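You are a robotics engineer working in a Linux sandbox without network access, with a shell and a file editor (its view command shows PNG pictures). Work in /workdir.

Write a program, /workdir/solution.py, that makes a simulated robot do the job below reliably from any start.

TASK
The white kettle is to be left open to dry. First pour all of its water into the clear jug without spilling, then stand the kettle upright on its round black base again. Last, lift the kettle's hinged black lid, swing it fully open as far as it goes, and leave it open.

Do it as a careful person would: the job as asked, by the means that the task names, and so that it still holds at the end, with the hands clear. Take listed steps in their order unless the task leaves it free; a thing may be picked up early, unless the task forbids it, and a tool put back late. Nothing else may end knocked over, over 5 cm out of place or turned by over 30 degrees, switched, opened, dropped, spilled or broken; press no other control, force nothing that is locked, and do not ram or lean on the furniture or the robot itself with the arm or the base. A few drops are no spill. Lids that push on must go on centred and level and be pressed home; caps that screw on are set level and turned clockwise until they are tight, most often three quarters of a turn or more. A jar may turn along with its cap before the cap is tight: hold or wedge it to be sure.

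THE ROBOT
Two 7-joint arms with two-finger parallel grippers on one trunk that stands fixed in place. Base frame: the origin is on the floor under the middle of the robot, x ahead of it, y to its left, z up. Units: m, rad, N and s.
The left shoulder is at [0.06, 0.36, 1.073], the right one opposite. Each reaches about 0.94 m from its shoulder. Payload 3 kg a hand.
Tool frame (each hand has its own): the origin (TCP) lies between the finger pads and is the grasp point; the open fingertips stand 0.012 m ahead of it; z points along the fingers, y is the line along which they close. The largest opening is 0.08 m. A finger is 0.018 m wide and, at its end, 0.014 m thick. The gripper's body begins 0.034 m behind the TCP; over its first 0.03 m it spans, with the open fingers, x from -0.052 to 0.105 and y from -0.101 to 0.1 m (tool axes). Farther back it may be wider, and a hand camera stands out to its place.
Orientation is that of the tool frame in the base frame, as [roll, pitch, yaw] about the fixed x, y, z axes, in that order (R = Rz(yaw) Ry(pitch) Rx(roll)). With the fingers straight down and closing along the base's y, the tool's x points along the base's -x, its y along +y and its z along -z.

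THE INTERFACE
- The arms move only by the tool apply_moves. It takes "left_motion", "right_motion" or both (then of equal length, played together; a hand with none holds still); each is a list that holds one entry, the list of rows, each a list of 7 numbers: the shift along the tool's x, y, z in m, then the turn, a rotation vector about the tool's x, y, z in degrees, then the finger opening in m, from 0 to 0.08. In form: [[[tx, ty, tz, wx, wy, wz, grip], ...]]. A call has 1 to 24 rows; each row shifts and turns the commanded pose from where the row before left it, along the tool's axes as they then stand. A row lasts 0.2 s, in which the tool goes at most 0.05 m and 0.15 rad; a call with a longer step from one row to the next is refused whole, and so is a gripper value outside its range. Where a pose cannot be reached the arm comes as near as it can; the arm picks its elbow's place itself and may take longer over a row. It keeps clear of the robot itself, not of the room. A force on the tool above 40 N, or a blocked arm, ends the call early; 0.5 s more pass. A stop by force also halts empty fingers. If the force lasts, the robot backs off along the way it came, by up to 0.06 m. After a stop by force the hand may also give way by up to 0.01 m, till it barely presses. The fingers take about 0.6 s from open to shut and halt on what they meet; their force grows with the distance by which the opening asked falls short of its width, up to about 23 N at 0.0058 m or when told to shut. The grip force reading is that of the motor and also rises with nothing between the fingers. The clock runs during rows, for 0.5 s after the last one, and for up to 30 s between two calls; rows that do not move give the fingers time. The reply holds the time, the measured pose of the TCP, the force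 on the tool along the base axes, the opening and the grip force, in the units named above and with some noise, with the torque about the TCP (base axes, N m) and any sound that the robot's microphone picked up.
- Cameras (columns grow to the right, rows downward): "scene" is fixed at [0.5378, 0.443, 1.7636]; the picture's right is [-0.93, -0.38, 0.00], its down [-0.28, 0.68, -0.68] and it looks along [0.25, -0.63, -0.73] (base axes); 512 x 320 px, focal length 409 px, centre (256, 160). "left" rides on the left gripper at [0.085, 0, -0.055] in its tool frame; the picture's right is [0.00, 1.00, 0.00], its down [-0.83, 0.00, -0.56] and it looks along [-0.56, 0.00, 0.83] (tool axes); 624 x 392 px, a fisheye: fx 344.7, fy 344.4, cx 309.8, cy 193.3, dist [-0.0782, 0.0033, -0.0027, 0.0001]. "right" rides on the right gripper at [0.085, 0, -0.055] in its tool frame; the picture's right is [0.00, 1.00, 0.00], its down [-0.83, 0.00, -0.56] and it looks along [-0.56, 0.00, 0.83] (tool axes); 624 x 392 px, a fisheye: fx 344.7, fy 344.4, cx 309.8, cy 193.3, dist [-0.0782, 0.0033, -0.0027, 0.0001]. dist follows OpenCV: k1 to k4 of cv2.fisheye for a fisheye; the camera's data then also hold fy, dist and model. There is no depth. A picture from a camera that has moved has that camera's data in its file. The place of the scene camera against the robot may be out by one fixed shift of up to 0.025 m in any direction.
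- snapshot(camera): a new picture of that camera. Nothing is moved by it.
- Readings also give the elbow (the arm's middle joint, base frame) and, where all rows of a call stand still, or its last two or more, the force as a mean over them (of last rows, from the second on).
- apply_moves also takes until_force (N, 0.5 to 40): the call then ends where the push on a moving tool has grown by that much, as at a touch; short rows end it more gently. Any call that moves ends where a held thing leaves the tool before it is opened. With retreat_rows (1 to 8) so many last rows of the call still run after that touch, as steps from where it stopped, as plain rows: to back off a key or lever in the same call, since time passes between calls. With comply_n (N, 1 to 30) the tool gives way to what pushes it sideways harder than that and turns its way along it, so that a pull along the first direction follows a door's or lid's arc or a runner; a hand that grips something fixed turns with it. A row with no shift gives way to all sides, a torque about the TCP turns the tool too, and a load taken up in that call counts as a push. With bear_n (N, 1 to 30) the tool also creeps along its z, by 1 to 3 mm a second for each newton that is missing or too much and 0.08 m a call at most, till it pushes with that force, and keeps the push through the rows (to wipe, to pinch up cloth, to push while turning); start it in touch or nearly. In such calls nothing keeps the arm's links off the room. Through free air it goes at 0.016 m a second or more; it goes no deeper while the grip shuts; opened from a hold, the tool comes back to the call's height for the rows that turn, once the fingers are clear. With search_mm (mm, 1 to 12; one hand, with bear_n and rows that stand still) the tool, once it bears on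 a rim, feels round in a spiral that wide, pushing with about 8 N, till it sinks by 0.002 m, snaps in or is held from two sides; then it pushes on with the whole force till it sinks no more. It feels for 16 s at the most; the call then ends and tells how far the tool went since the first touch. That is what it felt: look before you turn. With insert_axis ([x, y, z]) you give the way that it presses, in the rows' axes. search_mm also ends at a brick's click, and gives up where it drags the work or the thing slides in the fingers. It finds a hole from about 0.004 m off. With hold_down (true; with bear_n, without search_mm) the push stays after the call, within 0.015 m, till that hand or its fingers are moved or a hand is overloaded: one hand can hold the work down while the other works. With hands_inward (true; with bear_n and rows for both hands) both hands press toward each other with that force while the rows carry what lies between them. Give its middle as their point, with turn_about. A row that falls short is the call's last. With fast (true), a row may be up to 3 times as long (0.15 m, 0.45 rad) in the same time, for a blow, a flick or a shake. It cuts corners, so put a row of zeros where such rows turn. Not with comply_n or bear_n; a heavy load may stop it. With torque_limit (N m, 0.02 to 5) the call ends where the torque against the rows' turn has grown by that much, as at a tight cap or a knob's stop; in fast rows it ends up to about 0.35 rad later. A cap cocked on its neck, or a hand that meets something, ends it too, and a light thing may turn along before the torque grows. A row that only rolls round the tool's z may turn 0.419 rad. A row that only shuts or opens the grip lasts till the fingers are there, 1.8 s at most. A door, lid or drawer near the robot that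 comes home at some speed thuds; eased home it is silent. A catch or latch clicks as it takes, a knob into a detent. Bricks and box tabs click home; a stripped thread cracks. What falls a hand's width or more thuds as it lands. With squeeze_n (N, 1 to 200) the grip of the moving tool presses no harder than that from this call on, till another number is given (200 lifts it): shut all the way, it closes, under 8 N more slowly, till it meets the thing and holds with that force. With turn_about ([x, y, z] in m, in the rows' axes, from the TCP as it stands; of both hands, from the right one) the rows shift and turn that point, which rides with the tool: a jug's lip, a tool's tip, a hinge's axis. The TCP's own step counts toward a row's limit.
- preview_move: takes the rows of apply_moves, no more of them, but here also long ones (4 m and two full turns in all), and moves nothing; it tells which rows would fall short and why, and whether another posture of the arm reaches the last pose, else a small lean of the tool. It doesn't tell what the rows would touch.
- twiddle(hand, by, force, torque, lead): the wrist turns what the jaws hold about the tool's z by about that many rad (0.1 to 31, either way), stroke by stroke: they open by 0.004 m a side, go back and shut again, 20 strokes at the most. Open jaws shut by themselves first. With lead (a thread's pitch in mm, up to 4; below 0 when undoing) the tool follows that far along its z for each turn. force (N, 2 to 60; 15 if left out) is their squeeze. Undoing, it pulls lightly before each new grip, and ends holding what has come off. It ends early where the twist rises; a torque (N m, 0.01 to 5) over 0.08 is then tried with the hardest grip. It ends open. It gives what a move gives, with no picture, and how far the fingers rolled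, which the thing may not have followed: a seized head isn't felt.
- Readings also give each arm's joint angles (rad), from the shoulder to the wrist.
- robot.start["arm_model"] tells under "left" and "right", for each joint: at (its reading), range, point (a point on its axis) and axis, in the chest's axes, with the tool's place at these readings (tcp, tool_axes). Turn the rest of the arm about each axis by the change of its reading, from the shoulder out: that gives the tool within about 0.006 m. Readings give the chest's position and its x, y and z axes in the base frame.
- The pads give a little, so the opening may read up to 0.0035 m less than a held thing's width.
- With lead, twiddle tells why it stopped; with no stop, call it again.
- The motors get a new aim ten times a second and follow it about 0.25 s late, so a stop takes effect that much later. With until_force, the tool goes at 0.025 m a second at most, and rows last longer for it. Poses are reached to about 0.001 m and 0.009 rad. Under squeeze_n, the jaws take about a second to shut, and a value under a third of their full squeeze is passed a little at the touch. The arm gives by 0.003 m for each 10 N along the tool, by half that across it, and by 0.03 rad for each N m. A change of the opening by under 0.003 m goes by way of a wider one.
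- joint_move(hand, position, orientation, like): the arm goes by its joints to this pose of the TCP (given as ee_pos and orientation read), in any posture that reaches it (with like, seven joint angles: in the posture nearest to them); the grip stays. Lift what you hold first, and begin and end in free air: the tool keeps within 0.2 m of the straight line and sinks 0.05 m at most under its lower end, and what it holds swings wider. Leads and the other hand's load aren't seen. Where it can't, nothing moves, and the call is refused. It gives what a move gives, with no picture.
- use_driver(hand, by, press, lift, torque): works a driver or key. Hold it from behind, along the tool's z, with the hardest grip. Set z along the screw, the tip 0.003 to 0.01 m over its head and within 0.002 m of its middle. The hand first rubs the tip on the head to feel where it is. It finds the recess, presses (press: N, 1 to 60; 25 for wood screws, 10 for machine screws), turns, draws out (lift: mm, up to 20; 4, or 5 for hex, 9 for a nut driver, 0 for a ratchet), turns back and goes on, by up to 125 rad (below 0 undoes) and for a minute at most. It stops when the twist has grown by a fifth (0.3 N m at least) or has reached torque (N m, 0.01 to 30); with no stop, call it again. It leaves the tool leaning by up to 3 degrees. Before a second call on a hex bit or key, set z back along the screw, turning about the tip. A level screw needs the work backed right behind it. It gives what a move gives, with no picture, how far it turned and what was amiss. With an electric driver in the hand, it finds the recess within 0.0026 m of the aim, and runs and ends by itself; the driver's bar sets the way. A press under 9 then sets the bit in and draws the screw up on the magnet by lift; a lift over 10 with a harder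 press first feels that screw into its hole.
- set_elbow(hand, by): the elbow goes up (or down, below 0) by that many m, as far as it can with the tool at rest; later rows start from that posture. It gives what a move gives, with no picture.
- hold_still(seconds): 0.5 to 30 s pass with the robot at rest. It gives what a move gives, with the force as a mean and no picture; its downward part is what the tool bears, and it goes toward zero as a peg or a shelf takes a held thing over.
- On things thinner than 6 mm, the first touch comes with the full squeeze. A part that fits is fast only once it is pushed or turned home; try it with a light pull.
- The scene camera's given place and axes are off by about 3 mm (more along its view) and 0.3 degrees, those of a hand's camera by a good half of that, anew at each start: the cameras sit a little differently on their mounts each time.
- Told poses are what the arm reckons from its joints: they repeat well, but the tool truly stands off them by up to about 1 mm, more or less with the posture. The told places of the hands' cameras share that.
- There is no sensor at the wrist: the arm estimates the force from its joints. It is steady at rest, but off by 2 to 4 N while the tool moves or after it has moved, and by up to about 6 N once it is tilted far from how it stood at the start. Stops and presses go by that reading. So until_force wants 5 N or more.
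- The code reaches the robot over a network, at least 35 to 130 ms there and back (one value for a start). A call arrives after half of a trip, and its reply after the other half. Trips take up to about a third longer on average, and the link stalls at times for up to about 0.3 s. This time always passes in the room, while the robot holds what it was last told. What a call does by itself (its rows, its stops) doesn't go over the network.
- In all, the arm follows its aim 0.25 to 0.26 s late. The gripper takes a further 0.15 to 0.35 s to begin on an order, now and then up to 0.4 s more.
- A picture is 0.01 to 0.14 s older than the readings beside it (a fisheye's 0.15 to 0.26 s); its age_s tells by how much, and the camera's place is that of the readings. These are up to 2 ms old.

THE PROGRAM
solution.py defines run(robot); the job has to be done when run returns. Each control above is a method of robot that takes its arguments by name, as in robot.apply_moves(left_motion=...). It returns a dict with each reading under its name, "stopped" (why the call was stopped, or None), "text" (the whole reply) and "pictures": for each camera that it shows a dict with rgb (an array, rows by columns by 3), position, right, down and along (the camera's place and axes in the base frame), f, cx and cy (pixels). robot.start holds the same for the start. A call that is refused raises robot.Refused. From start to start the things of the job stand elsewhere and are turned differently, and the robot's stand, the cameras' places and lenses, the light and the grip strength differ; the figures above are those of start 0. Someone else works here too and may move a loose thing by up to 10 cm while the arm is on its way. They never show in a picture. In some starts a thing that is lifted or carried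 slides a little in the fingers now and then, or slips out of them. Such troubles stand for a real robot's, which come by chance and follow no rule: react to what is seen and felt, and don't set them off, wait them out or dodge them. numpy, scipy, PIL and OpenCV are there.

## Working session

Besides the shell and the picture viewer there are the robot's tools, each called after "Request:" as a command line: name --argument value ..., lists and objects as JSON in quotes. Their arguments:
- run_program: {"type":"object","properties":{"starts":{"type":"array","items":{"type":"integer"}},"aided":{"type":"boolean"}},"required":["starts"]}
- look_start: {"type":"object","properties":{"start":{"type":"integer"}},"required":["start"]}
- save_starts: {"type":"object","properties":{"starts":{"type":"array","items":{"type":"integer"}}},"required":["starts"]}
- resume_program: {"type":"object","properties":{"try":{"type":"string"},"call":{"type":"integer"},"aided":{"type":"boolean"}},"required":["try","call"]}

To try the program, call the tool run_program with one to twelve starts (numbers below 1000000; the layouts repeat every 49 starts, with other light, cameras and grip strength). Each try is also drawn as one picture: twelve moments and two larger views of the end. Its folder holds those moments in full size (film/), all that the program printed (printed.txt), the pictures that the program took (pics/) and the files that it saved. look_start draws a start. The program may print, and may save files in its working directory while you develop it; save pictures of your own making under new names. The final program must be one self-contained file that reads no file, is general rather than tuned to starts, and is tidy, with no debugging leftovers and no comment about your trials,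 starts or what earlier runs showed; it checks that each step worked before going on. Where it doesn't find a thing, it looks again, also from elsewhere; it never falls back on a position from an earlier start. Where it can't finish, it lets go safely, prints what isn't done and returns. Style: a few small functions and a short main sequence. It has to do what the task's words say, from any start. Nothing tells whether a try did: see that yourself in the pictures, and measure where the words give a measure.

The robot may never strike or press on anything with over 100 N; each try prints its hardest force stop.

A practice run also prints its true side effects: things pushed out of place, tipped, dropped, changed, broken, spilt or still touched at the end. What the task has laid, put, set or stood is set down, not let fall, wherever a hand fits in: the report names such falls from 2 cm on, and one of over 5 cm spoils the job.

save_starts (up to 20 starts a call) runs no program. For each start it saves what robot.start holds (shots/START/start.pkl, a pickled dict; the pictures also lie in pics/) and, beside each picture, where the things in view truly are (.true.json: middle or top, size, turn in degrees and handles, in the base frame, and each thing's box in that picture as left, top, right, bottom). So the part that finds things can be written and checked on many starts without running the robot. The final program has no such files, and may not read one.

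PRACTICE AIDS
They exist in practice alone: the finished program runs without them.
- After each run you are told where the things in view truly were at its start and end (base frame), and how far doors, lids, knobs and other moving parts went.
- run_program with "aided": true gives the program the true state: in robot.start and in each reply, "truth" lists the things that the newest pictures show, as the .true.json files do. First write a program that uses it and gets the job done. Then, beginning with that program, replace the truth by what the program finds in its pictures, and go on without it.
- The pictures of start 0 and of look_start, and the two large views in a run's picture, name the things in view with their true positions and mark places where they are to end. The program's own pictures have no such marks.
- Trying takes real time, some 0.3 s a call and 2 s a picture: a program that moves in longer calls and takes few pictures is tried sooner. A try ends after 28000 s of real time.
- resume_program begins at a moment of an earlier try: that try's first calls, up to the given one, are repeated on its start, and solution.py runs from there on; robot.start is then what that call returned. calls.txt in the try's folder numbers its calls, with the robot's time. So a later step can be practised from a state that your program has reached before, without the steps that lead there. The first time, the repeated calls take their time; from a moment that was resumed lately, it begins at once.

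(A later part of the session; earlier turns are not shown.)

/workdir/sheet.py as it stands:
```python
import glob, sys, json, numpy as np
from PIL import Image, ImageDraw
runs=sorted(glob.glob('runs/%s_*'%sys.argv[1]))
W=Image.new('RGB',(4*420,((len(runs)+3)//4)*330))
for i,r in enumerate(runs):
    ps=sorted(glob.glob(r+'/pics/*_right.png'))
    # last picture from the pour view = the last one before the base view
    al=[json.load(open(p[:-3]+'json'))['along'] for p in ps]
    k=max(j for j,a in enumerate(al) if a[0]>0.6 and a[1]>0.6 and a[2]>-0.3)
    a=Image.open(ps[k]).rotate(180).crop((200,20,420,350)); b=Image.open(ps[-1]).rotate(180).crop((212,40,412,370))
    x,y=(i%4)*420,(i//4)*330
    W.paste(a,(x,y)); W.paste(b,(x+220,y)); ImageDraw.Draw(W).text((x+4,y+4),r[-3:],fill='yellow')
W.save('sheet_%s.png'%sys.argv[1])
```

View /workdir/sheet_045.png

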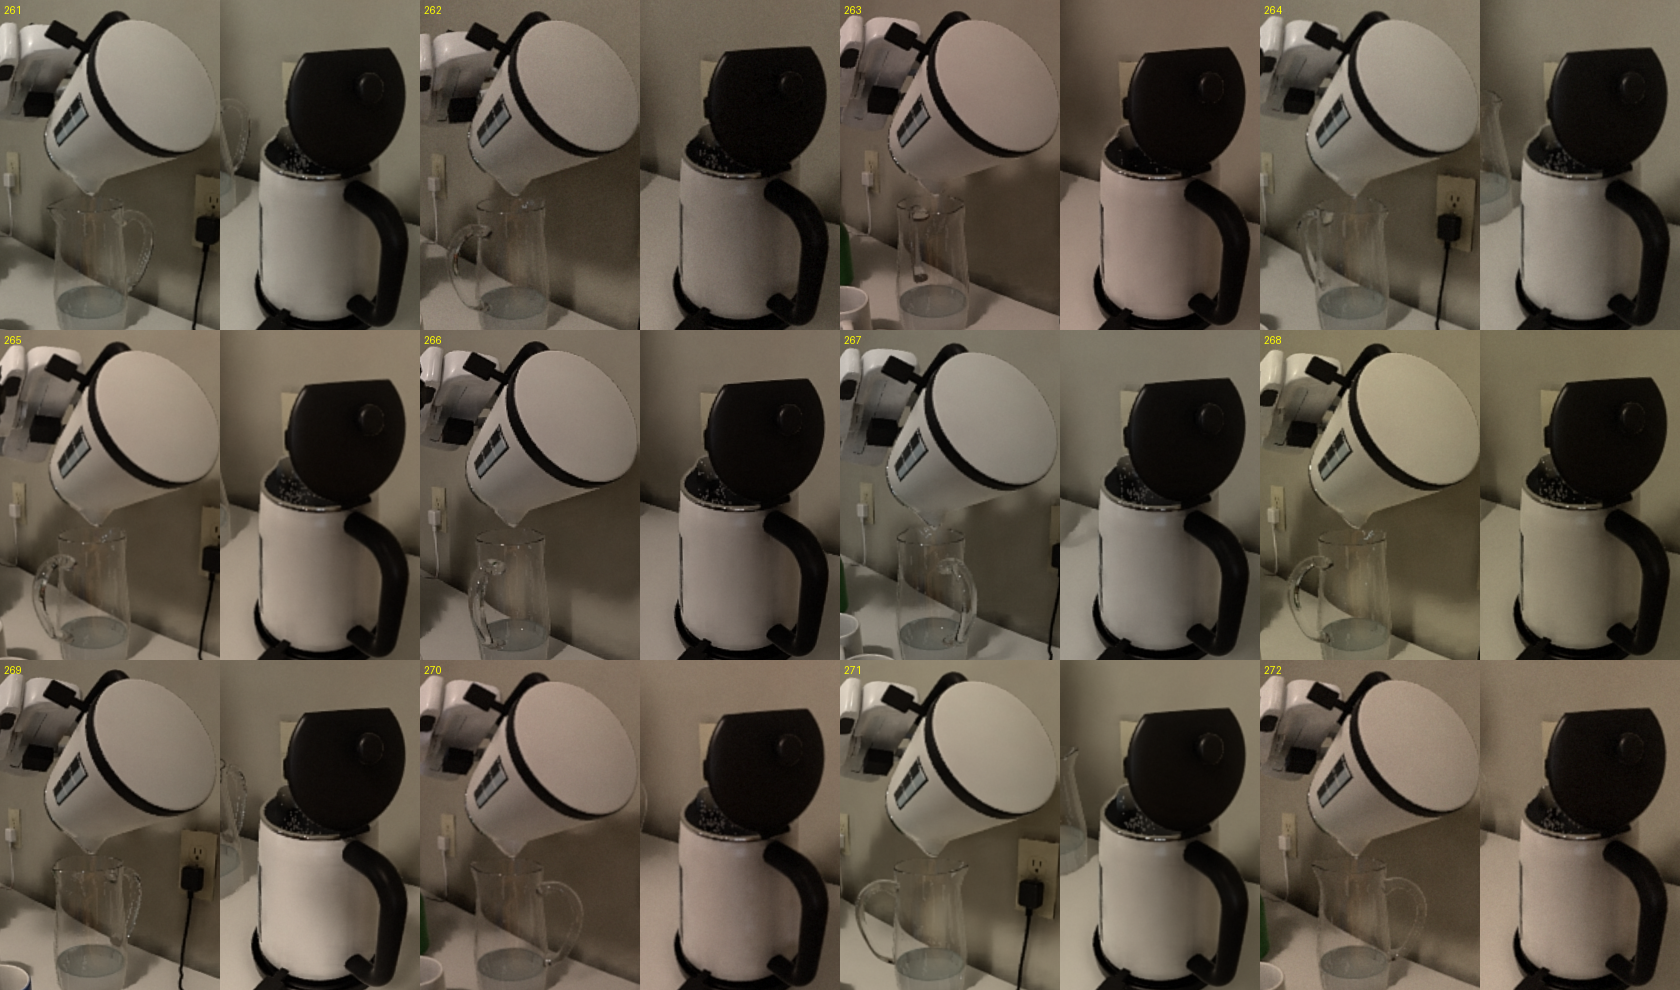

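Request:
run_program --starts '[273,274,275,276,277,278,279,280,281,282,283,284]'

```text
start 273: the program ran to its end; ended at 189 s after 86 calls; force stops 0; side effects: none; picture: runs/046_start273/film.png
truly, at the start (base frame, m): kettle middle [0.73, -0.184, 0.914], turned -90.0 degrees; water jug middle [0.805, 0.144, 0.905], turned 78.0 degrees; kettle lid middle [0.73, -0.156, 1.015], turned to -0.0 degrees (shut 0.0, open 82.0)
truly, at the end (base frame, m): kettle middle [0.715, -0.179, 0.914], turned -123.0 degrees; water jug middle [0.805, 0.144, 0.905], turned 78.0 degrees; kettle lid middle [0.704, -0.197, 1.072], turned to 82.0 degrees (shut 0.0, open 82.0); kettle switch middle [0.621, -0.146, 0.838], turned to 0.0 degrees (shut 0.0, open 14.0); kettle base middle [0.73, -0.152, 0.811], turned -90.0 degrees; mug middle [0.6, 0.03, 0.847], turned -80.0 degrees
truly, parts that move: kettle lid turns from 0 (shut) to 82 (open) degrees: -0 at the start, -0 to 82 on the way, 82 at the end; kettle switch turns from 0 (shut) to 14 (open) degrees: 0 at the start, 0 to 0 on the way, 0 at the end
The water is in the jug, and the kettle stands open on its base.

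start 274: the program ran to its end; ended at 197 s after 86 calls; force stops 0; side effects: none; picture: runs/046_start274/film.png
truly, at the start (base frame, m): kettle middle [0.78, -0.234, 0.914], turned -90.0 degrees; water jug middle [0.839, 0.122, 0.905], turned -52.0 degrees; kettle lid middle [0.78, -0.206, 1.015], turned to -0.0 degrees (shut 0.0, open 82.0)
truly, at the end (base frame, m): kettle middle [0.765, -0.227, 0.914], turned -122.0 degrees; water jug middle [0.839, 0.122, 0.905], turned -52.0 degrees; kettle lid middle [0.754, -0.246, 1.072], turned to 82.0 degrees (shut 0.0, open 82.0); kettle switch middle [0.671, -0.196, 0.838], turned to 0.0 degrees (shut 0.0, open 14.0); kettle base middle [0.78, -0.202, 0.811], turned -90.0 degrees; mug middle [0.65, -0.02, 0.847], turned -80.0 degrees
truly, parts that move: kettle lid turns from 0 (shut) to 82 (open) degrees: -0 at the start, -0 to 82 on the way, 82 at the end; kettle switch turns from 0 (shut) to 14 (open) degrees: 0 at the start, 0 to 0 on the way, 0 at the end
The water is in the jug, and the kettle stands open on its base.

start 275: the program ran to its end; ended at 185 s after 85 calls; force stops 0; side effects: none; picture: runs/046_start275/film.png
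truly, at the start (base frame, m): kettle middle [0.78, -0.184, 0.914], turned -90.0 degrees; water jug middle [0.92, 0.167, 0.905], turned 70.0 degrees; kettle lid middle [0.78, -0.156, 1.015], turned to -0.0 degrees (shut 0.0, open 82.0)
truly, at the end (base frame, m): kettle middle [0.764, -0.178, 0.914], turned -122.0 degrees; water jug middle [0.92, 0.167, 0.905], turned 70.0 degrees; kettle lid middle [0.753, -0.197, 1.072], turned to 82.0 degrees (shut 0.0, open 82.0); kettle switch middle [0.67, -0.147, 0.838], turned to 0.0 degrees (shut 0.0, open 14.0); kettle base middle [0.78, -0.152, 0.811], turned -90.0 degrees; mug middle [0.65, 0.03, 0.847], turned -80.0 degrees
truly, parts that move: kettle lid turns from 0 (shut) to 82 (open) degrees: -0 at the start, -0 to 82 on the way, 82 at the end; kettle switch turns from 0 (shut) to 14 (open) degrees: 0 at the start, 0 to 0 on the way, 0 at the end
The water is in the jug, and the kettle stands open on its base.

start 276: the program ran to its end; ended at 196 s after 89 calls; force stops 0; side effects: none; picture: runs/046_start276/film.png
truly, at the start (base frame, m): kettle middle [0.73, -0.184, 0.914], turned -90.0 degrees; water jug middle [0.81, 0.187, 0.905], turned -159.0 degrees; kettle base top [0.73, -0.152, 0.817], turned 180.0 degrees; kettle lid middle [0.73, -0.156, 1.015], turned to -0.0 degrees (shut 0.0, open 82.0)
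truly, at the end (base frame, m): kettle middle [0.714, -0.176, 0.914], turned -123.0 degrees; water jug middle [0.81, 0.187, 0.905], turned -159.0 degrees; kettle base top [0.73, -0.152, 0.817], turned 180.0 degrees; kettle lid middle [0.703, -0.194, 1.072], turned to 82.0 degrees (shut 0.0, open 82.0); kettle switch middle [0.62, -0.144, 0.838], turned to 0.0 degrees (shut 0.0, open 14.0); kettle base middle [0.73, -0.152, 0.811], turned -90.0 degrees; mug middle [0.6, 0.03, 0.847], turned -80.0 degrees
truly, parts that move: kettle lid turns from 0 (shut) to 82 (open) degrees: -0 at the start, -0 to 82 on the way, 82 at the end; kettle switch turns from 0 (shut) to 14 (open) degrees: 0 at the start, 0 to 0 on the way, 0 at the end
The water is in the jug, and the kettle stands open on its base.

start 277: the program ran to its end; ended at 196 s after 85 calls; force stops 0; side effects: none; picture: runs/046_start277/film.png
truly, at the start (base frame, m): kettle middle [0.73, -0.183, 0.914], turned -90.0 degrees; water jug middle [0.798, 0.147, 0.905], turned -133.0 degrees; kettle base top [0.73, -0.152, 0.817], turned 180.0 degrees; kettle lid middle [0.731, -0.155, 1.015], turned to -0.0 degrees (shut 0.0, open 82.0)
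truly, at the end (base frame, m): kettle middle [0.713, -0.176, 0.914], turned -123.0 degrees; water jug middle [0.798, 0.147, 0.905], turned -133.0 degrees; kettle base top [0.73, -0.152, 0.817], turned 180.0 degrees; kettle lid middle [0.702, -0.195, 1.072], turned to 82.0 degrees (shut 0.0, open 82.0); kettle switch middle [0.619, -0.144, 0.838], turned to 0.0 degrees (shut 0.0, open 14.0); kettle base middle [0.73, -0.152, 0.811], turned -90.0 degrees; mug middle [0.6, 0.03, 0.847], turned -80.0 degrees
truly, parts that move: kettle lid turns from 0 (shut) to 82 (open) degrees: -0 at the start, -0 to 82 on the way, 82 at the end; kettle switch turns from 0 (shut) to 14 (open) degrees: 0 at the start, 0 to 0 on the way, 0 at the end
The water is in the jug, and the kettle stands open on its base.

start 278: the program ran to its end; ended at 186 s after 85 calls; force stops 0; side effects: none; picture: runs/046_start278/film.png
truly, at the start (base frame, m): kettle middle [0.73, -0.134, 0.914], turned -90.0 degrees; water jug middle [0.8, 0.213, 0.905], turned 103.0 degrees; kettle base top [0.73, -0.102, 0.817], turned 180.0 degrees; kettle lid middle [0.731, -0.106, 1.015], turned to -0.0 degrees (shut 0.0, open 82.0)
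truly, at the end (base frame, m): kettle middle [0.713, -0.128, 0.914], turned -123.0 degrees; water jug middle [0.8, 0.213, 0.905], turned 103.0 degrees; kettle lid middle [0.701, -0.146, 1.072], turned to 82.0 degrees (shut 0.0, open 82.0); kettle switch middle [0.618, -0.096, 0.838], turned to 0.0 degrees (shut 0.0, open 14.0); kettle base middle [0.73, -0.102, 0.811], turned -90.0 degrees; mug middle [0.6, 0.08, 0.847], turned -80.0 degrees
truly, parts that move: kettle lid turns from 0 (shut) to 82 (open) degrees: -0 at the start, -0 to 82 on the way, 82 at the end; kettle switch turns from 0 (shut) to 14 (open) degrees: 0 at the start, 0 to 0 on the way, 0 at the end
The water is in the jug, and the kettle stands open on its base.

start 279: the program ran to its end; ended at 187 s after 86 calls; force stops 0; side effects: none; picture: runs/046_start279/film.png
truly, at the start (base frame, m): kettle middle [0.78, -0.183, 0.914], turned -90.0 degrees; water jug middle [0.841, 0.153, 0.905], turned -34.0 degrees; kettle lid middle [0.781, -0.155, 1.015], turned to -0.0 degrees (shut 0.0, open 82.0)
truly, at the end (base frame, m): kettle middle [0.765, -0.177, 0.914], turned -122.0 degrees; water jug middle [0.841, 0.153, 0.905], turned -34.0 degrees; kettle lid middle [0.754, -0.196, 1.072], turned to 82.0 degrees (shut 0.0, open 82.0); kettle switch middle [0.671, -0.145, 0.838], turned to 0.0 degrees (shut 0.0, open 14.0); kettle base middle [0.78, -0.152, 0.811], turned -90.0 degrees; mug middle [0.65, 0.03, 0.847], turned -80.0 degrees
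truly, parts that move: kettle lid turns from 0 (shut) to 82 (open) degrees: -0 at the start, -0 to 82 on the way, 82 at the end; kettle switch turns from 0 (shut) to 14 (open) degrees: 0 at the start, 0 to 0 on the way, 0 at the end
The water is in the jug, and the kettle stands open on its base.

start 280: the program ran to its end; ended at 191 s after 85 calls; force stops 0; side effects: none; picture: runs/046_start280/film.png
truly, at the start (base frame, m): kettle middle [0.78, -0.133, 0.914], turned -90.0 degrees; water jug middle [0.834, 0.173, 0.905], turned -45.0 degrees; kettle lid middle [0.781, -0.105, 1.015], turned to -0.0 degrees (shut 0.0, open 82.0)
truly, at the end (base frame, m): kettle middle [0.766, -0.124, 0.914], turned -122.0 degrees; water jug middle [0.834, 0.173, 0.905], turned -45.0 degrees; kettle lid middle [0.755, -0.143, 1.072], turned to 82.0 degrees (shut 0.0, open 82.0); kettle switch middle [0.672, -0.093, 0.838], turned to 0.0 degrees (shut 0.0, open 14.0); kettle base middle [0.78, -0.102, 0.811], turned -90.0 degrees; mug middle [0.65, 0.08, 0.847], turned -80.0 degrees
truly, parts that move: kettle lid turns from 0 (shut) to 82 (open) degrees: -0 at the start, -0 to 82 on the way, 82 at the end; kettle switch turns from 0 (shut) to 14 (open) degrees: 0 at the start, 0 to 0 on the way, 0 at the end
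The water is in the jug, and the kettle stands open on its base.

start 281: the program ran to its end; ended at 196 s after 89 calls; force stops 0; side effects: none; picture: runs/046_start281/film.png
truly, at the start (base frame, m): kettle middle [0.73, -0.134, 0.914], turned -90.0 degrees; water jug middle [0.839, 0.218, 0.905], turned -127.0 degrees; kettle lid middle [0.731, -0.106, 1.015], turned to -0.0 degrees (shut 0.0, open 82.0)
truly, at the end (base frame, m): kettle middle [0.715, -0.125, 0.914], turned -123.0 degrees; water jug middle [0.839, 0.218, 0.905], turned -127.0 degrees; kettle base top [0.73, -0.102, 0.817], turned 180.0 degrees; kettle lid middle [0.704, -0.143, 1.072], turned to 82.0 degrees (shut 0.0, open 82.0); kettle switch middle [0.621, -0.092, 0.838], turned to 0.0 degrees (shut 0.0, open 14.0); kettle base middle [0.73, -0.102, 0.811], turned -90.0 degrees; mug middle [0.6, 0.08, 0.847], turned -80.0 degrees
truly, parts that move: kettle lid turns from 0 (shut) to 82 (open) degrees: -0 at the start, -0 to 82 on the way, 82 at the end; kettle switch turns from 0 (shut) to 14 (open) degrees: 0 at the start, 0 to 0 on the way, 0 at the end
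The water is in the jug, and the kettle stands open on its base.

start 282: the program ran to its end; ended at 185 s after 85 calls; force stops 0; side effects: none; picture: runs/046_start282/film.png
truly, at the start (base frame, m): kettle middle [0.73, -0.183, 0.914], turned -90.0 degrees; water jug middle [0.786, 0.183, 0.905], turned 112.0 degrees; kettle base top [0.73, -0.152, 0.817], turned 180.0 degrees; kettle lid middle [0.731, -0.155, 1.015], turned to -0.0 degrees (shut 0.0, open 82.0)
truly, at the end (base frame, m): kettle middle [0.714, -0.177, 0.914], turned -123.0 degrees; water jug middle [0.786, 0.183, 0.905], turned 112.0 degrees; kettle lid middle [0.703, -0.196, 1.072], turned to 82.0 degrees (shut 0.0, open 82.0); kettle switch middle [0.62, -0.145, 0.838], turned to 0.0 degrees (shut 0.0, open 14.0); kettle base middle [0.73, -0.152, 0.811], turned -90.0 degrees; mug middle [0.6, 0.03, 0.847], turned -80.0 degrees
truly, parts that move: kettle lid turns from 0 (shut) to 82 (open) degrees: -0 at the start, -0 to 82 on the way, 82 at the end; kettle switch turns from 0 (shut) to 14 (open) degrees: 0 at the start, 0 to 0 on the way, 0 at the end
The water is in the jug, and the kettle stands open on its base.

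start 283: the program ran to its end; ended at 194 s after 87 calls; force stops 0; side effects: none; picture: runs/046_start283/film.png
truly, at the start (base frame, m): kettle middle [0.73, -0.184, 0.914], turned -90.0 degrees; water jug middle [0.85, 0.174, 0.905], turned -112.0 degrees; kettle lid middle [0.73, -0.156, 1.015], turned to -0.0 degrees (shut 0.0, open 82.0)
truly, at the end (base frame, m): kettle middle [0.713, -0.176, 0.914], turned -123.0 degrees; water jug middle [0.85, 0.174, 0.905], turned -112.0 degrees; kettle lid middle [0.701, -0.195, 1.072], turned to 82.0 degrees (shut 0.0, open 82.0); kettle switch middle [0.619, -0.144, 0.838], turned to 0.0 degrees (shut 0.0, open 14.0); kettle base middle [0.73, -0.152, 0.811], turned -90.0 degrees; mug middle [0.6, 0.03, 0.847], turned -80.0 degrees
truly, parts that move: kettle lid turns from 0 (shut) to 82 (open) degrees: -0 at the start, -0 to 82 on the way, 82 at the end; kettle switch turns from 0 (shut) to 14 (open) degrees: 0 at the start, 0 to 0 on the way, 0 at the end
The water is in the jug, and the kettle stands open on its base.

start 284: the program ran to its end; ended at 193 s after 85 calls; force stops 0; side effects: none; picture: runs/046_start284/film.png
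truly, at the start (base frame, m): kettle middle [0.73, -0.183, 0.914], turned -90.0 degrees; water jug middle [0.807, 0.178, 0.905], turned 160.0 degrees; kettle lid middle [0.731, -0.155, 1.015], turned to -0.0 degrees (shut 0.0, open 82.0)
truly, at the end (base frame, m): kettle middle [0.713, -0.177, 0.914], turned -123.0 degrees; water jug middle [0.807, 0.178, 0.905], turned 160.0 degrees; kettle lid middle [0.702, -0.196, 1.072], turned to 82.0 degrees (shut 0.0, open 82.0); kettle switch middle [0.619, -0.145, 0.838], turned to 0.0 degrees (shut 0.0, open 14.0); kettle base middle [0.73, -0.152, 0.811], turned -90.0 degrees; mug middle [0.6, 0.03, 0.847], turned -80.0 degrees
truly, parts that move: kettle lid turns from 0 (shut) to 82 (open) degrees: -0 at the start, -0 to 82 on the way, 82 at the end; kettle switch turns from 0 (shut) to 14 (open) degrees: 0 at the start, 0 to 0 on the way, 0 at the end
The water is in the jug, and the kettle stands open on its base.
```

Request:
run_program --starts '[285,286,287,288,289,290,291,292,293,294,295,296]'

```text
start 285: the program ran to its end; ended at 194 s after 86 calls; force stops 0; side effects: none; picture: runs/047_start285/film.png
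truly, at the start (base frame, m): kettle middle [0.78, -0.134, 0.914], turned -90.0 degrees; water jug middle [0.864, 0.236, 0.905], turned 16.0 degrees; kettle lid middle [0.781, -0.106, 1.015], turned to -0.0 degrees (shut 0.0, open 82.0)
truly, at the end (base frame, m): kettle middle [0.763, -0.131, 0.914], turned -122.0 degrees; water jug middle [0.864, 0.236, 0.905], turned 16.0 degrees; kettle lid middle [0.751, -0.15, 1.072], turned to 82.0 degrees (shut 0.0, open 82.0); kettle switch middle [0.668, -0.1, 0.838], turned to 0.0 degrees (shut 0.0, open 14.0); kettle base middle [0.78, -0.102, 0.811], turned -90.0 degrees; mug middle [0.65, 0.08, 0.847], turned -80.0 degrees
truly, parts that move: kettle lid turns from 0 (shut) to 82 (open) degrees: -0 at the start, -0 to 82 on the way, 82 at the end; kettle switch turns from 0 (shut) to 14 (open) degrees: 0 at the start, 0 to 0 on the way, 0 at the end
The water is in the jug, and the kettle stands open on its base.

start 286: the program ran to its end; ended at 185 s after 85 calls; force stops 0; side effects: none; picture: runs/047_start286/film.png
truly, at the start (base frame, m): kettle middle [0.78, -0.234, 0.914], turned -90.0 degrees; water jug middle [0.871, 0.097, 0.905], turned 49.0 degrees; kettle lid middle [0.78, -0.206, 1.015], turned to -0.0 degrees (shut 0.0, open 82.0)
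truly, at the end (base frame, m): kettle middle [0.767, -0.225, 0.914], turned -123.0 degrees; water jug middle [0.871, 0.097, 0.905], turned 49.0 degrees; kettle lid middle [0.755, -0.244, 1.072], turned to 82.0 degrees (shut 0.0, open 82.0); kettle switch middle [0.672, -0.193, 0.838], turned to 0.0 degrees (shut 0.0, open 14.0); kettle base middle [0.78, -0.202, 0.811], turned -90.0 degrees; mug middle [0.65, -0.02, 0.847], turned -80.0 degrees
truly, parts that move: kettle lid turns from 0 (shut) to 82 (open) degrees: -0 at the start, -0 to 82 on the way, 82 at the end; kettle switch turns from 0 (shut) to 14 (open) degrees: 0 at the start, 0 to 0 on the way, 0 at the end
The water is in the jug, and the kettle stands open on its base.

start 287: the program ran to its end; ended at 191 s after 87 calls; force stops 0; side effects: none; picture: runs/047_start287/film.png
truly, at the start (base frame, m): kettle middle [0.73, -0.183, 0.914], turned -90.0 degrees; water jug middle [0.778, 0.21, 0.905], turned 3.0 degrees; kettle lid middle [0.731, -0.155, 1.015], turned to -0.0 degrees (shut 0.0, open 82.0)
truly, at the end (base frame, m): kettle middle [0.716, -0.174, 0.914], turned -124.0 degrees; water jug middle [0.778, 0.21, 0.905], turned 3.0 degrees; kettle lid middle [0.705, -0.193, 1.072], turned to 82.0 degrees (shut 0.0, open 82.0); kettle switch middle [0.623, -0.141, 0.838], turned to 0.0 degrees (shut 0.0, open 14.0); kettle base middle [0.73, -0.152, 0.811], turned -90.0 degrees; mug middle [0.6, 0.03, 0.847], turned -80.0 degrees
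truly, parts that move: kettle lid turns from 0 (shut) to 82 (open) degrees: -0 at the start, -0 to 82 on the way, 82 at the end; kettle switch turns from 0 (shut) to 14 (open) degrees: 0 at the start, 0 to 0 on the way, 0 at the end
The water is in the jug, and the kettle stands open on its base.

start 288: the program ran to its end; ended at 191 s after 86 calls; force stops 0; side effects: none; picture: runs/047_start288/film.png
truly, at the start (base frame, m): kettle middle [0.73, -0.184, 0.914], turned -90.0 degrees; water jug middle [0.81, 0.164, 0.905], turned 1.0 degrees; kettle lid middle [0.73, -0.156, 1.015], turned to -0.0 degrees (shut 0.0, open 82.0)
truly, at the end (base frame, m): kettle middle [0.715, -0.176, 0.914], turned -122.0 degrees; water jug middle [0.81, 0.164, 0.905], turned 1.0 degrees; kettle lid middle [0.703, -0.195, 1.072], turned to 82.0 degrees (shut 0.0, open 82.0); kettle switch middle [0.62, -0.145, 0.838], turned to 0.0 degrees (shut 0.0, open 14.0); kettle base middle [0.73, -0.152, 0.811], turned -90.0 degrees; mug middle [0.6, 0.03, 0.847], turned -80.0 degrees
truly, parts that move: kettle lid turns from 0 (shut) to 82 (open) degrees: -0 at the start, -0 to 82 on the way, 82 at the end; kettle switch turns from 0 (shut) to 14 (open) degrees: 0 at the start, 0 to 0 on the way, 0 at the end
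The water is in the jug, and the kettle stands open on its base.

start 289: the program ran to its end; ended at 197 s after 90 calls; force stops 0; side effects: none; picture: runs/047_start289/film.png
truly, at the start (base frame, m): kettle middle [0.78, -0.183, 0.914], turned -90.0 degrees; water jug middle [0.907, 0.152, 0.905], turned -74.0 degrees; kettle lid middle [0.781, -0.155, 1.015], turned to -0.0 degrees (shut 0.0, open 82.0)
truly, at the end (base frame, m): kettle middle [0.765, -0.177, 0.914], turned -121.0 degrees; water jug middle [0.907, 0.152, 0.905], turned -74.0 degrees; kettle lid middle [0.754, -0.195, 1.072], turned to 82.0 degrees (shut 0.0, open 82.0); kettle switch middle [0.67, -0.147, 0.838], turned to 0.0 degrees (shut 0.0, open 14.0); kettle base middle [0.78, -0.152, 0.811], turned -90.0 degrees; mug middle [0.65, 0.03, 0.847], turned -80.0 degrees
truly, parts that move: kettle lid turns from 0 (shut) to 82 (open) degrees: -0 at the start, -0 to 82 on the way, 82 at the end; kettle switch turns from 0 (shut) to 14 (open) degrees: 0 at the start, 0 to 0 on the way, 0 at the end
The water is in the jug, and the kettle stands open on its base.

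start 290: the program ran to its end; ended at 195 s after 89 calls; force stops 0; side effects: none; picture: runs/047_start290/film.png
truly, at the start (base frame, m): kettle middle [0.73, -0.183, 0.914], turned -90.0 degrees; water jug middle [0.856, 0.193, 0.905], turned -157.0 degrees; kettle base top [0.73, -0.152, 0.817], turned 180.0 degrees; kettle lid middle [0.731, -0.155, 1.015], turned to -0.0 degrees (shut 0.0, open 82.0)
truly, at the end (base frame, m): kettle middle [0.714, -0.176, 0.914], turned -122.0 degrees; water jug middle [0.856, 0.193, 0.905], turned -157.0 degrees; kettle base top [0.73, -0.152, 0.817], turned 180.0 degrees; kettle lid middle [0.703, -0.195, 1.072], turned to 82.0 degrees (shut 0.0, open 82.0); kettle switch middle [0.62, -0.145, 0.838], turned to 0.0 degrees (shut 0.0, open 14.0); kettle base middle [0.73, -0.152, 0.811], turned -90.0 degrees; mug middle [0.6, 0.03, 0.847], turned -80.0 degrees
truly, parts that move: kettle lid turns from 0 (shut) to 82 (open) degrees: -0 at the start, -0 to 82 on the way, 82 at the end; kettle switch turns from 0 (shut) to 14 (open) degrees: 0 at the start, 0 to 0 on the way, 0 at the end
The water is in the jug, and the kettle stands open on its base.

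start 291: the program ran to its end; ended at 182 s after 85 calls; force stops 0; side effects: none; picture: runs/047_start291/film.png
truly, at the start (base frame, m): kettle middle [0.78, -0.184, 0.914], turned -90.0 degrees; water jug middle [0.826, 0.17, 0.905], turned 97.0 degrees; kettle lid middle [0.78, -0.156, 1.015], turned to -0.0 degrees (shut 0.0, open 82.0)
truly, at the end (base frame, m): kettle middle [0.764, -0.178, 0.914], turned -122.0 degrees; water jug middle [0.826, 0.17, 0.905], turned 97.0 degrees; kettle lid middle [0.753, -0.196, 1.072], turned to 82.0 degrees (shut 0.0, open 82.0); kettle switch middle [0.669, -0.147, 0.838], turned to 0.0 degrees (shut 0.0, open 14.0); kettle base middle [0.78, -0.152, 0.811], turned -90.0 degrees; mug middle [0.65, 0.03, 0.847], turned -80.0 degrees
truly, parts that move: kettle lid turns from 0 (shut) to 82 (open) degrees: -0 at the start, -0 to 82 on the way, 82 at the end; kettle switch turns from 0 (shut) to 14 (open) degrees: 0 at the start, 0 to 0 on the way, 0 at the end
The water is in the jug, and the kettle stands open on its base.

start 292: the program ran to its end; ended at 191 s after 87 calls; force stops 0; side effects: none; picture: runs/047_start292/film.png
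truly, at the start (base frame, m): kettle middle [0.73, -0.134, 0.914], turned -90.0 degrees; water jug middle [0.838, 0.235, 0.905], turned 163.0 degrees; kettle lid middle [0.731, -0.106, 1.015], turned to -0.0 degrees (shut 0.0, open 82.0)
truly, at the end (base frame, m): kettle middle [0.713, -0.129, 0.914], turned -123.0 degrees; water jug middle [0.838, 0.235, 0.905], turned 163.0 degrees; kettle lid middle [0.702, -0.147, 1.072], turned to 82.0 degrees (shut 0.0, open 82.0); kettle switch middle [0.619, -0.097, 0.838], turned to 0.0 degrees (shut 0.0, open 14.0); kettle base middle [0.73, -0.102, 0.811], turned -90.0 degrees; mug middle [0.6, 0.08, 0.847], turned -80.0 degrees
truly, parts that move: kettle lid turns from 0 (shut) to 82 (open) degrees: -0 at the start, -0 to 82 on the way, 82 at the end; kettle switch turns from 0 (shut) to 14 (open) degrees: 0 at the start, 0 to 0 on the way, 0 at the end
The water is in the jug, and the kettle stands open on its base.

start 293: the program ran to its end; ended at 187 s after 85 calls; force stops 0; side effects: none; picture: runs/047_start293/film.png
truly, at the start (base frame, m): kettle middle [0.78, -0.183, 0.914], turned -90.0 degrees; water jug middle [0.857, 0.153, 0.905], turned -180.0 degrees; kettle lid middle [0.781, -0.155, 1.015], turned to -0.0 degrees (shut 0.0, open 82.0)
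truly, at the end (base frame, m): kettle middle [0.764, -0.176, 0.914], turned -123.0 degrees; water jug middle [0.857, 0.153, 0.905], turned -180.0 degrees; kettle lid middle [0.753, -0.195, 1.072], turned to 82.0 degrees (shut 0.0, open 82.0); kettle switch middle [0.67, -0.144, 0.838], turned to 0.0 degrees (shut 0.0, open 14.0); kettle base middle [0.78, -0.152, 0.811], turned -90.0 degrees; mug middle [0.65, 0.03, 0.847], turned -80.0 degrees
truly, parts that move: kettle lid turns from 0 (shut) to 82 (open) degrees: -0 at the start, -0 to 82 on the way, 82 at the end; kettle switch turns from 0 (shut) to 14 (open) degrees: 0 at the start, 0 to 0 on the way, 0 at the end
The water is in the jug, and the kettle stands open on its base.

start 294: the program ran to its end; ended at 188 s after 86 calls; force stops 0; side effects: none; picture: runs/047_start294/film.png
truly, at the start (base frame, m): kettle middle [0.78, -0.234, 0.914], turned -90.0 degrees; water jug middle [0.856, 0.08, 0.905], turned 76.0 degrees; kettle base top [0.78, -0.202, 0.817], turned 180.0 degrees; kettle lid middle [0.78, -0.206, 1.015], turned to -0.0 degrees (shut 0.0, open 82.0)
truly, at the end (base frame, m): kettle middle [0.763, -0.227, 0.914], turned -122.0 degrees; water jug middle [0.856, 0.08, 0.905], turned 76.0 degrees; kettle base top [0.78, -0.202, 0.817], turned 180.0 degrees; kettle lid middle [0.752, -0.246, 1.072], turned to 82.0 degrees (shut 0.0, open 82.0); kettle switch middle [0.669, -0.196, 0.838], turned to 0.0 degrees (shut 0.0, open 14.0); kettle base middle [0.78, -0.202, 0.811], turned -90.0 degrees; mug middle [0.65, -0.02, 0.847], turned -80.0 degrees
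truly, parts that move: kettle lid turns from 0 (shut) to 82 (open) degrees: -0 at the start, -0 to 82 on the way, 82 at the end; kettle switch turns from 0 (shut) to 14 (open) degrees: 0 at the start, 0 to 0 on the way, 0 at the end
The water is in the jug, and the kettle stands open on its base.

start 295: the program ran to its end; ended at 187 s after 85 calls; force stops 0; side effects: none; picture: runs/047_start295/film.png
truly, at the start (base frame, m): kettle middle [0.73, -0.184, 0.914], turned -90.0 degrees; water jug middle [0.813, 0.188, 0.905], turned -20.0 degrees; kettle lid middle [0.73, -0.156, 1.015], turned to -0.0 degrees (shut 0.0, open 82.0)
truly, at the end (base frame, m): kettle middle [0.714, -0.178, 0.914], turned -123.0 degrees; water jug middle [0.813, 0.188, 0.905], turned -20.0 degrees; kettle lid middle [0.703, -0.197, 1.072], turned to 82.0 degrees (shut 0.0, open 82.0); kettle switch middle [0.62, -0.146, 0.838], turned to 0.0 degrees (shut 0.0, open 14.0); kettle base middle [0.73, -0.152, 0.811], turned -90.0 degrees; mug middle [0.6, 0.03, 0.847], turned -80.0 degrees
truly, parts that move: kettle lid turns from 0 (shut) to 82 (open) degrees: -0 at the start, -0 to 82 on the way, 82 at the end; kettle switch turns from 0 (shut) to 14 (open) degrees: 0 at the start, 0 to 0 on the way, 0 at the end
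The water is in the jug, and the kettle stands open on its base.

start 296: the program ran to its end; ended at 190 s after 87 calls; force stops 0; side effects: none; picture: runs/047_start296/film.png
truly, at the start (base frame, m): kettle middle [0.78, -0.133, 0.914], turned -90.0 degrees; water jug middle [0.89, 0.197, 0.905], turned 156.0 degrees; kettle lid middle [0.781, -0.105, 1.015], turned to -0.0 degrees (shut 0.0, open 82.0)
truly, at the end (base frame, m): kettle middle [0.764, -0.126, 0.914], turned -123.0 degrees; water jug middle [0.89, 0.197, 0.905], turned 156.0 degrees; kettle lid middle [0.752, -0.145, 1.072], turned to 82.0 degrees (shut 0.0, open 82.0); kettle switch middle [0.67, -0.093, 0.838], turned to 0.0 degrees (shut 0.0, open 14.0); kettle base middle [0.78, -0.102, 0.811], turned -90.0 degrees; mug middle [0.65, 0.08, 0.847], turned -80.0 degrees
truly, parts that move: kettle lid turns from 0 (shut) to 82 (open) degrees: -0 at the start, -0 to 82 on the way, 82 at the end; kettle switch turns from 0 (shut) to 14 (open) degrees: 0 at the start, 0 to 0 on the way, 0 at the end
The water is in the jug, and the kettle stands open on its base.
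```

```bash
cd /workdir && md5sum solution.py runs/047_start296/solution.py && python sheet.py 046 && python sheet.py 047 && python -c "
from PIL import Image
a,b=Image.open('sheet_046.png'),Image.open('sheet_047.png')
s=Image.new('RGB',(a.width,a.height+b.height)); s.paste(a,(0,0)); s.paste(b,(0,a.height)); s.resize((s.width*3//4,s.height*3//4)).save('sheet_046_047.png')" && cat runs/04[4-7]_*/printed.txt | sort | uniq -c; grep -nE "open\(|truth|pickle|import os|sleep" solution.py; awk 'length>105' solution.py | wc -l
```

```text
2deffd4c44320b46cde844b7695c8430  solution.py
2deffd4c44320b46cde844b7695c8430  runs/047_start296/solution.py
     48 The water is in the jug, and the kettle stands open on its base.
0
```

View /workdir/sheet_046_047.png

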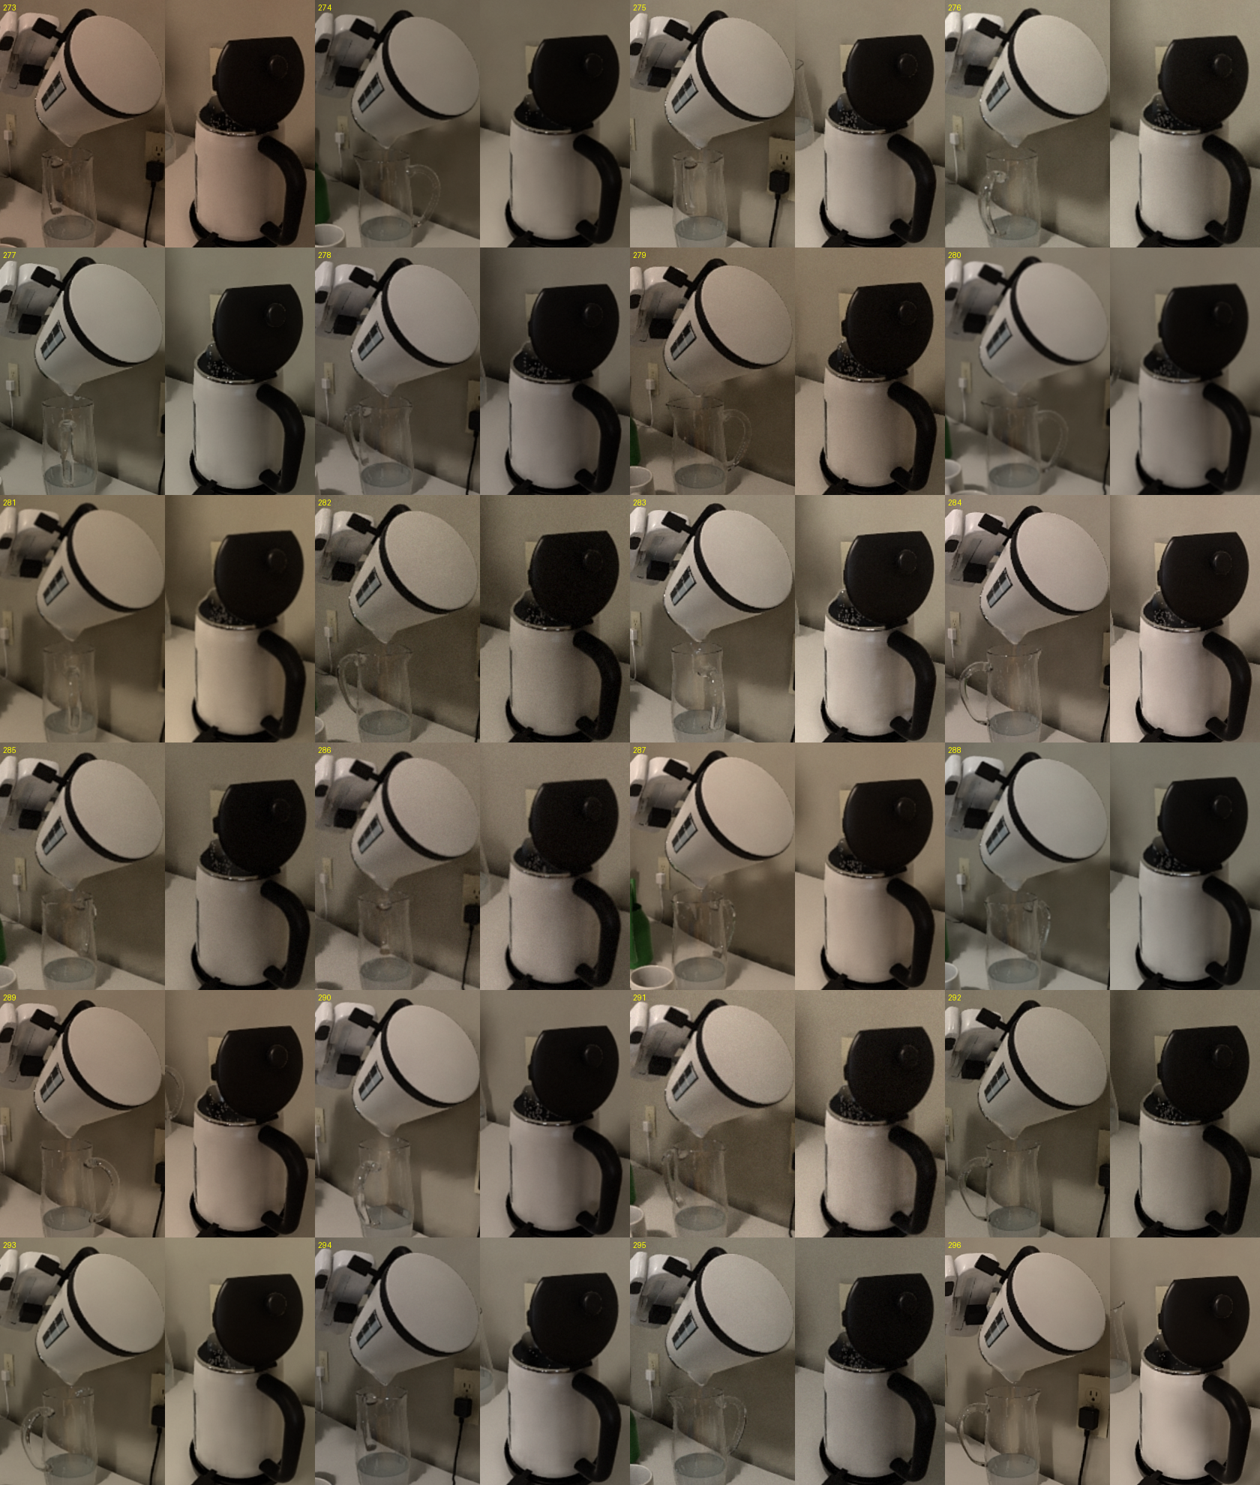

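View /workdir/runs/047_start296/film.png

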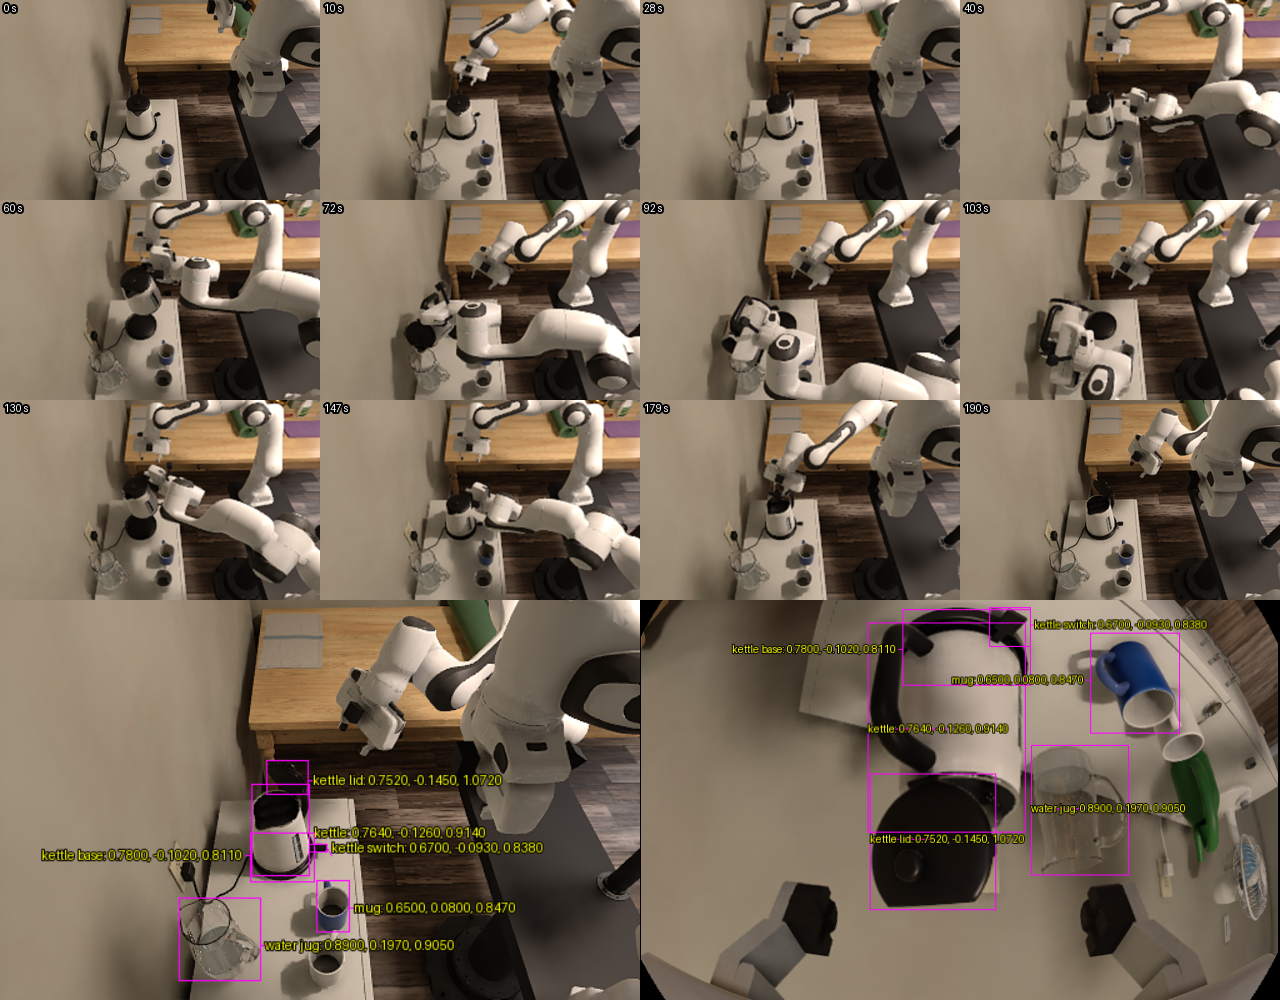

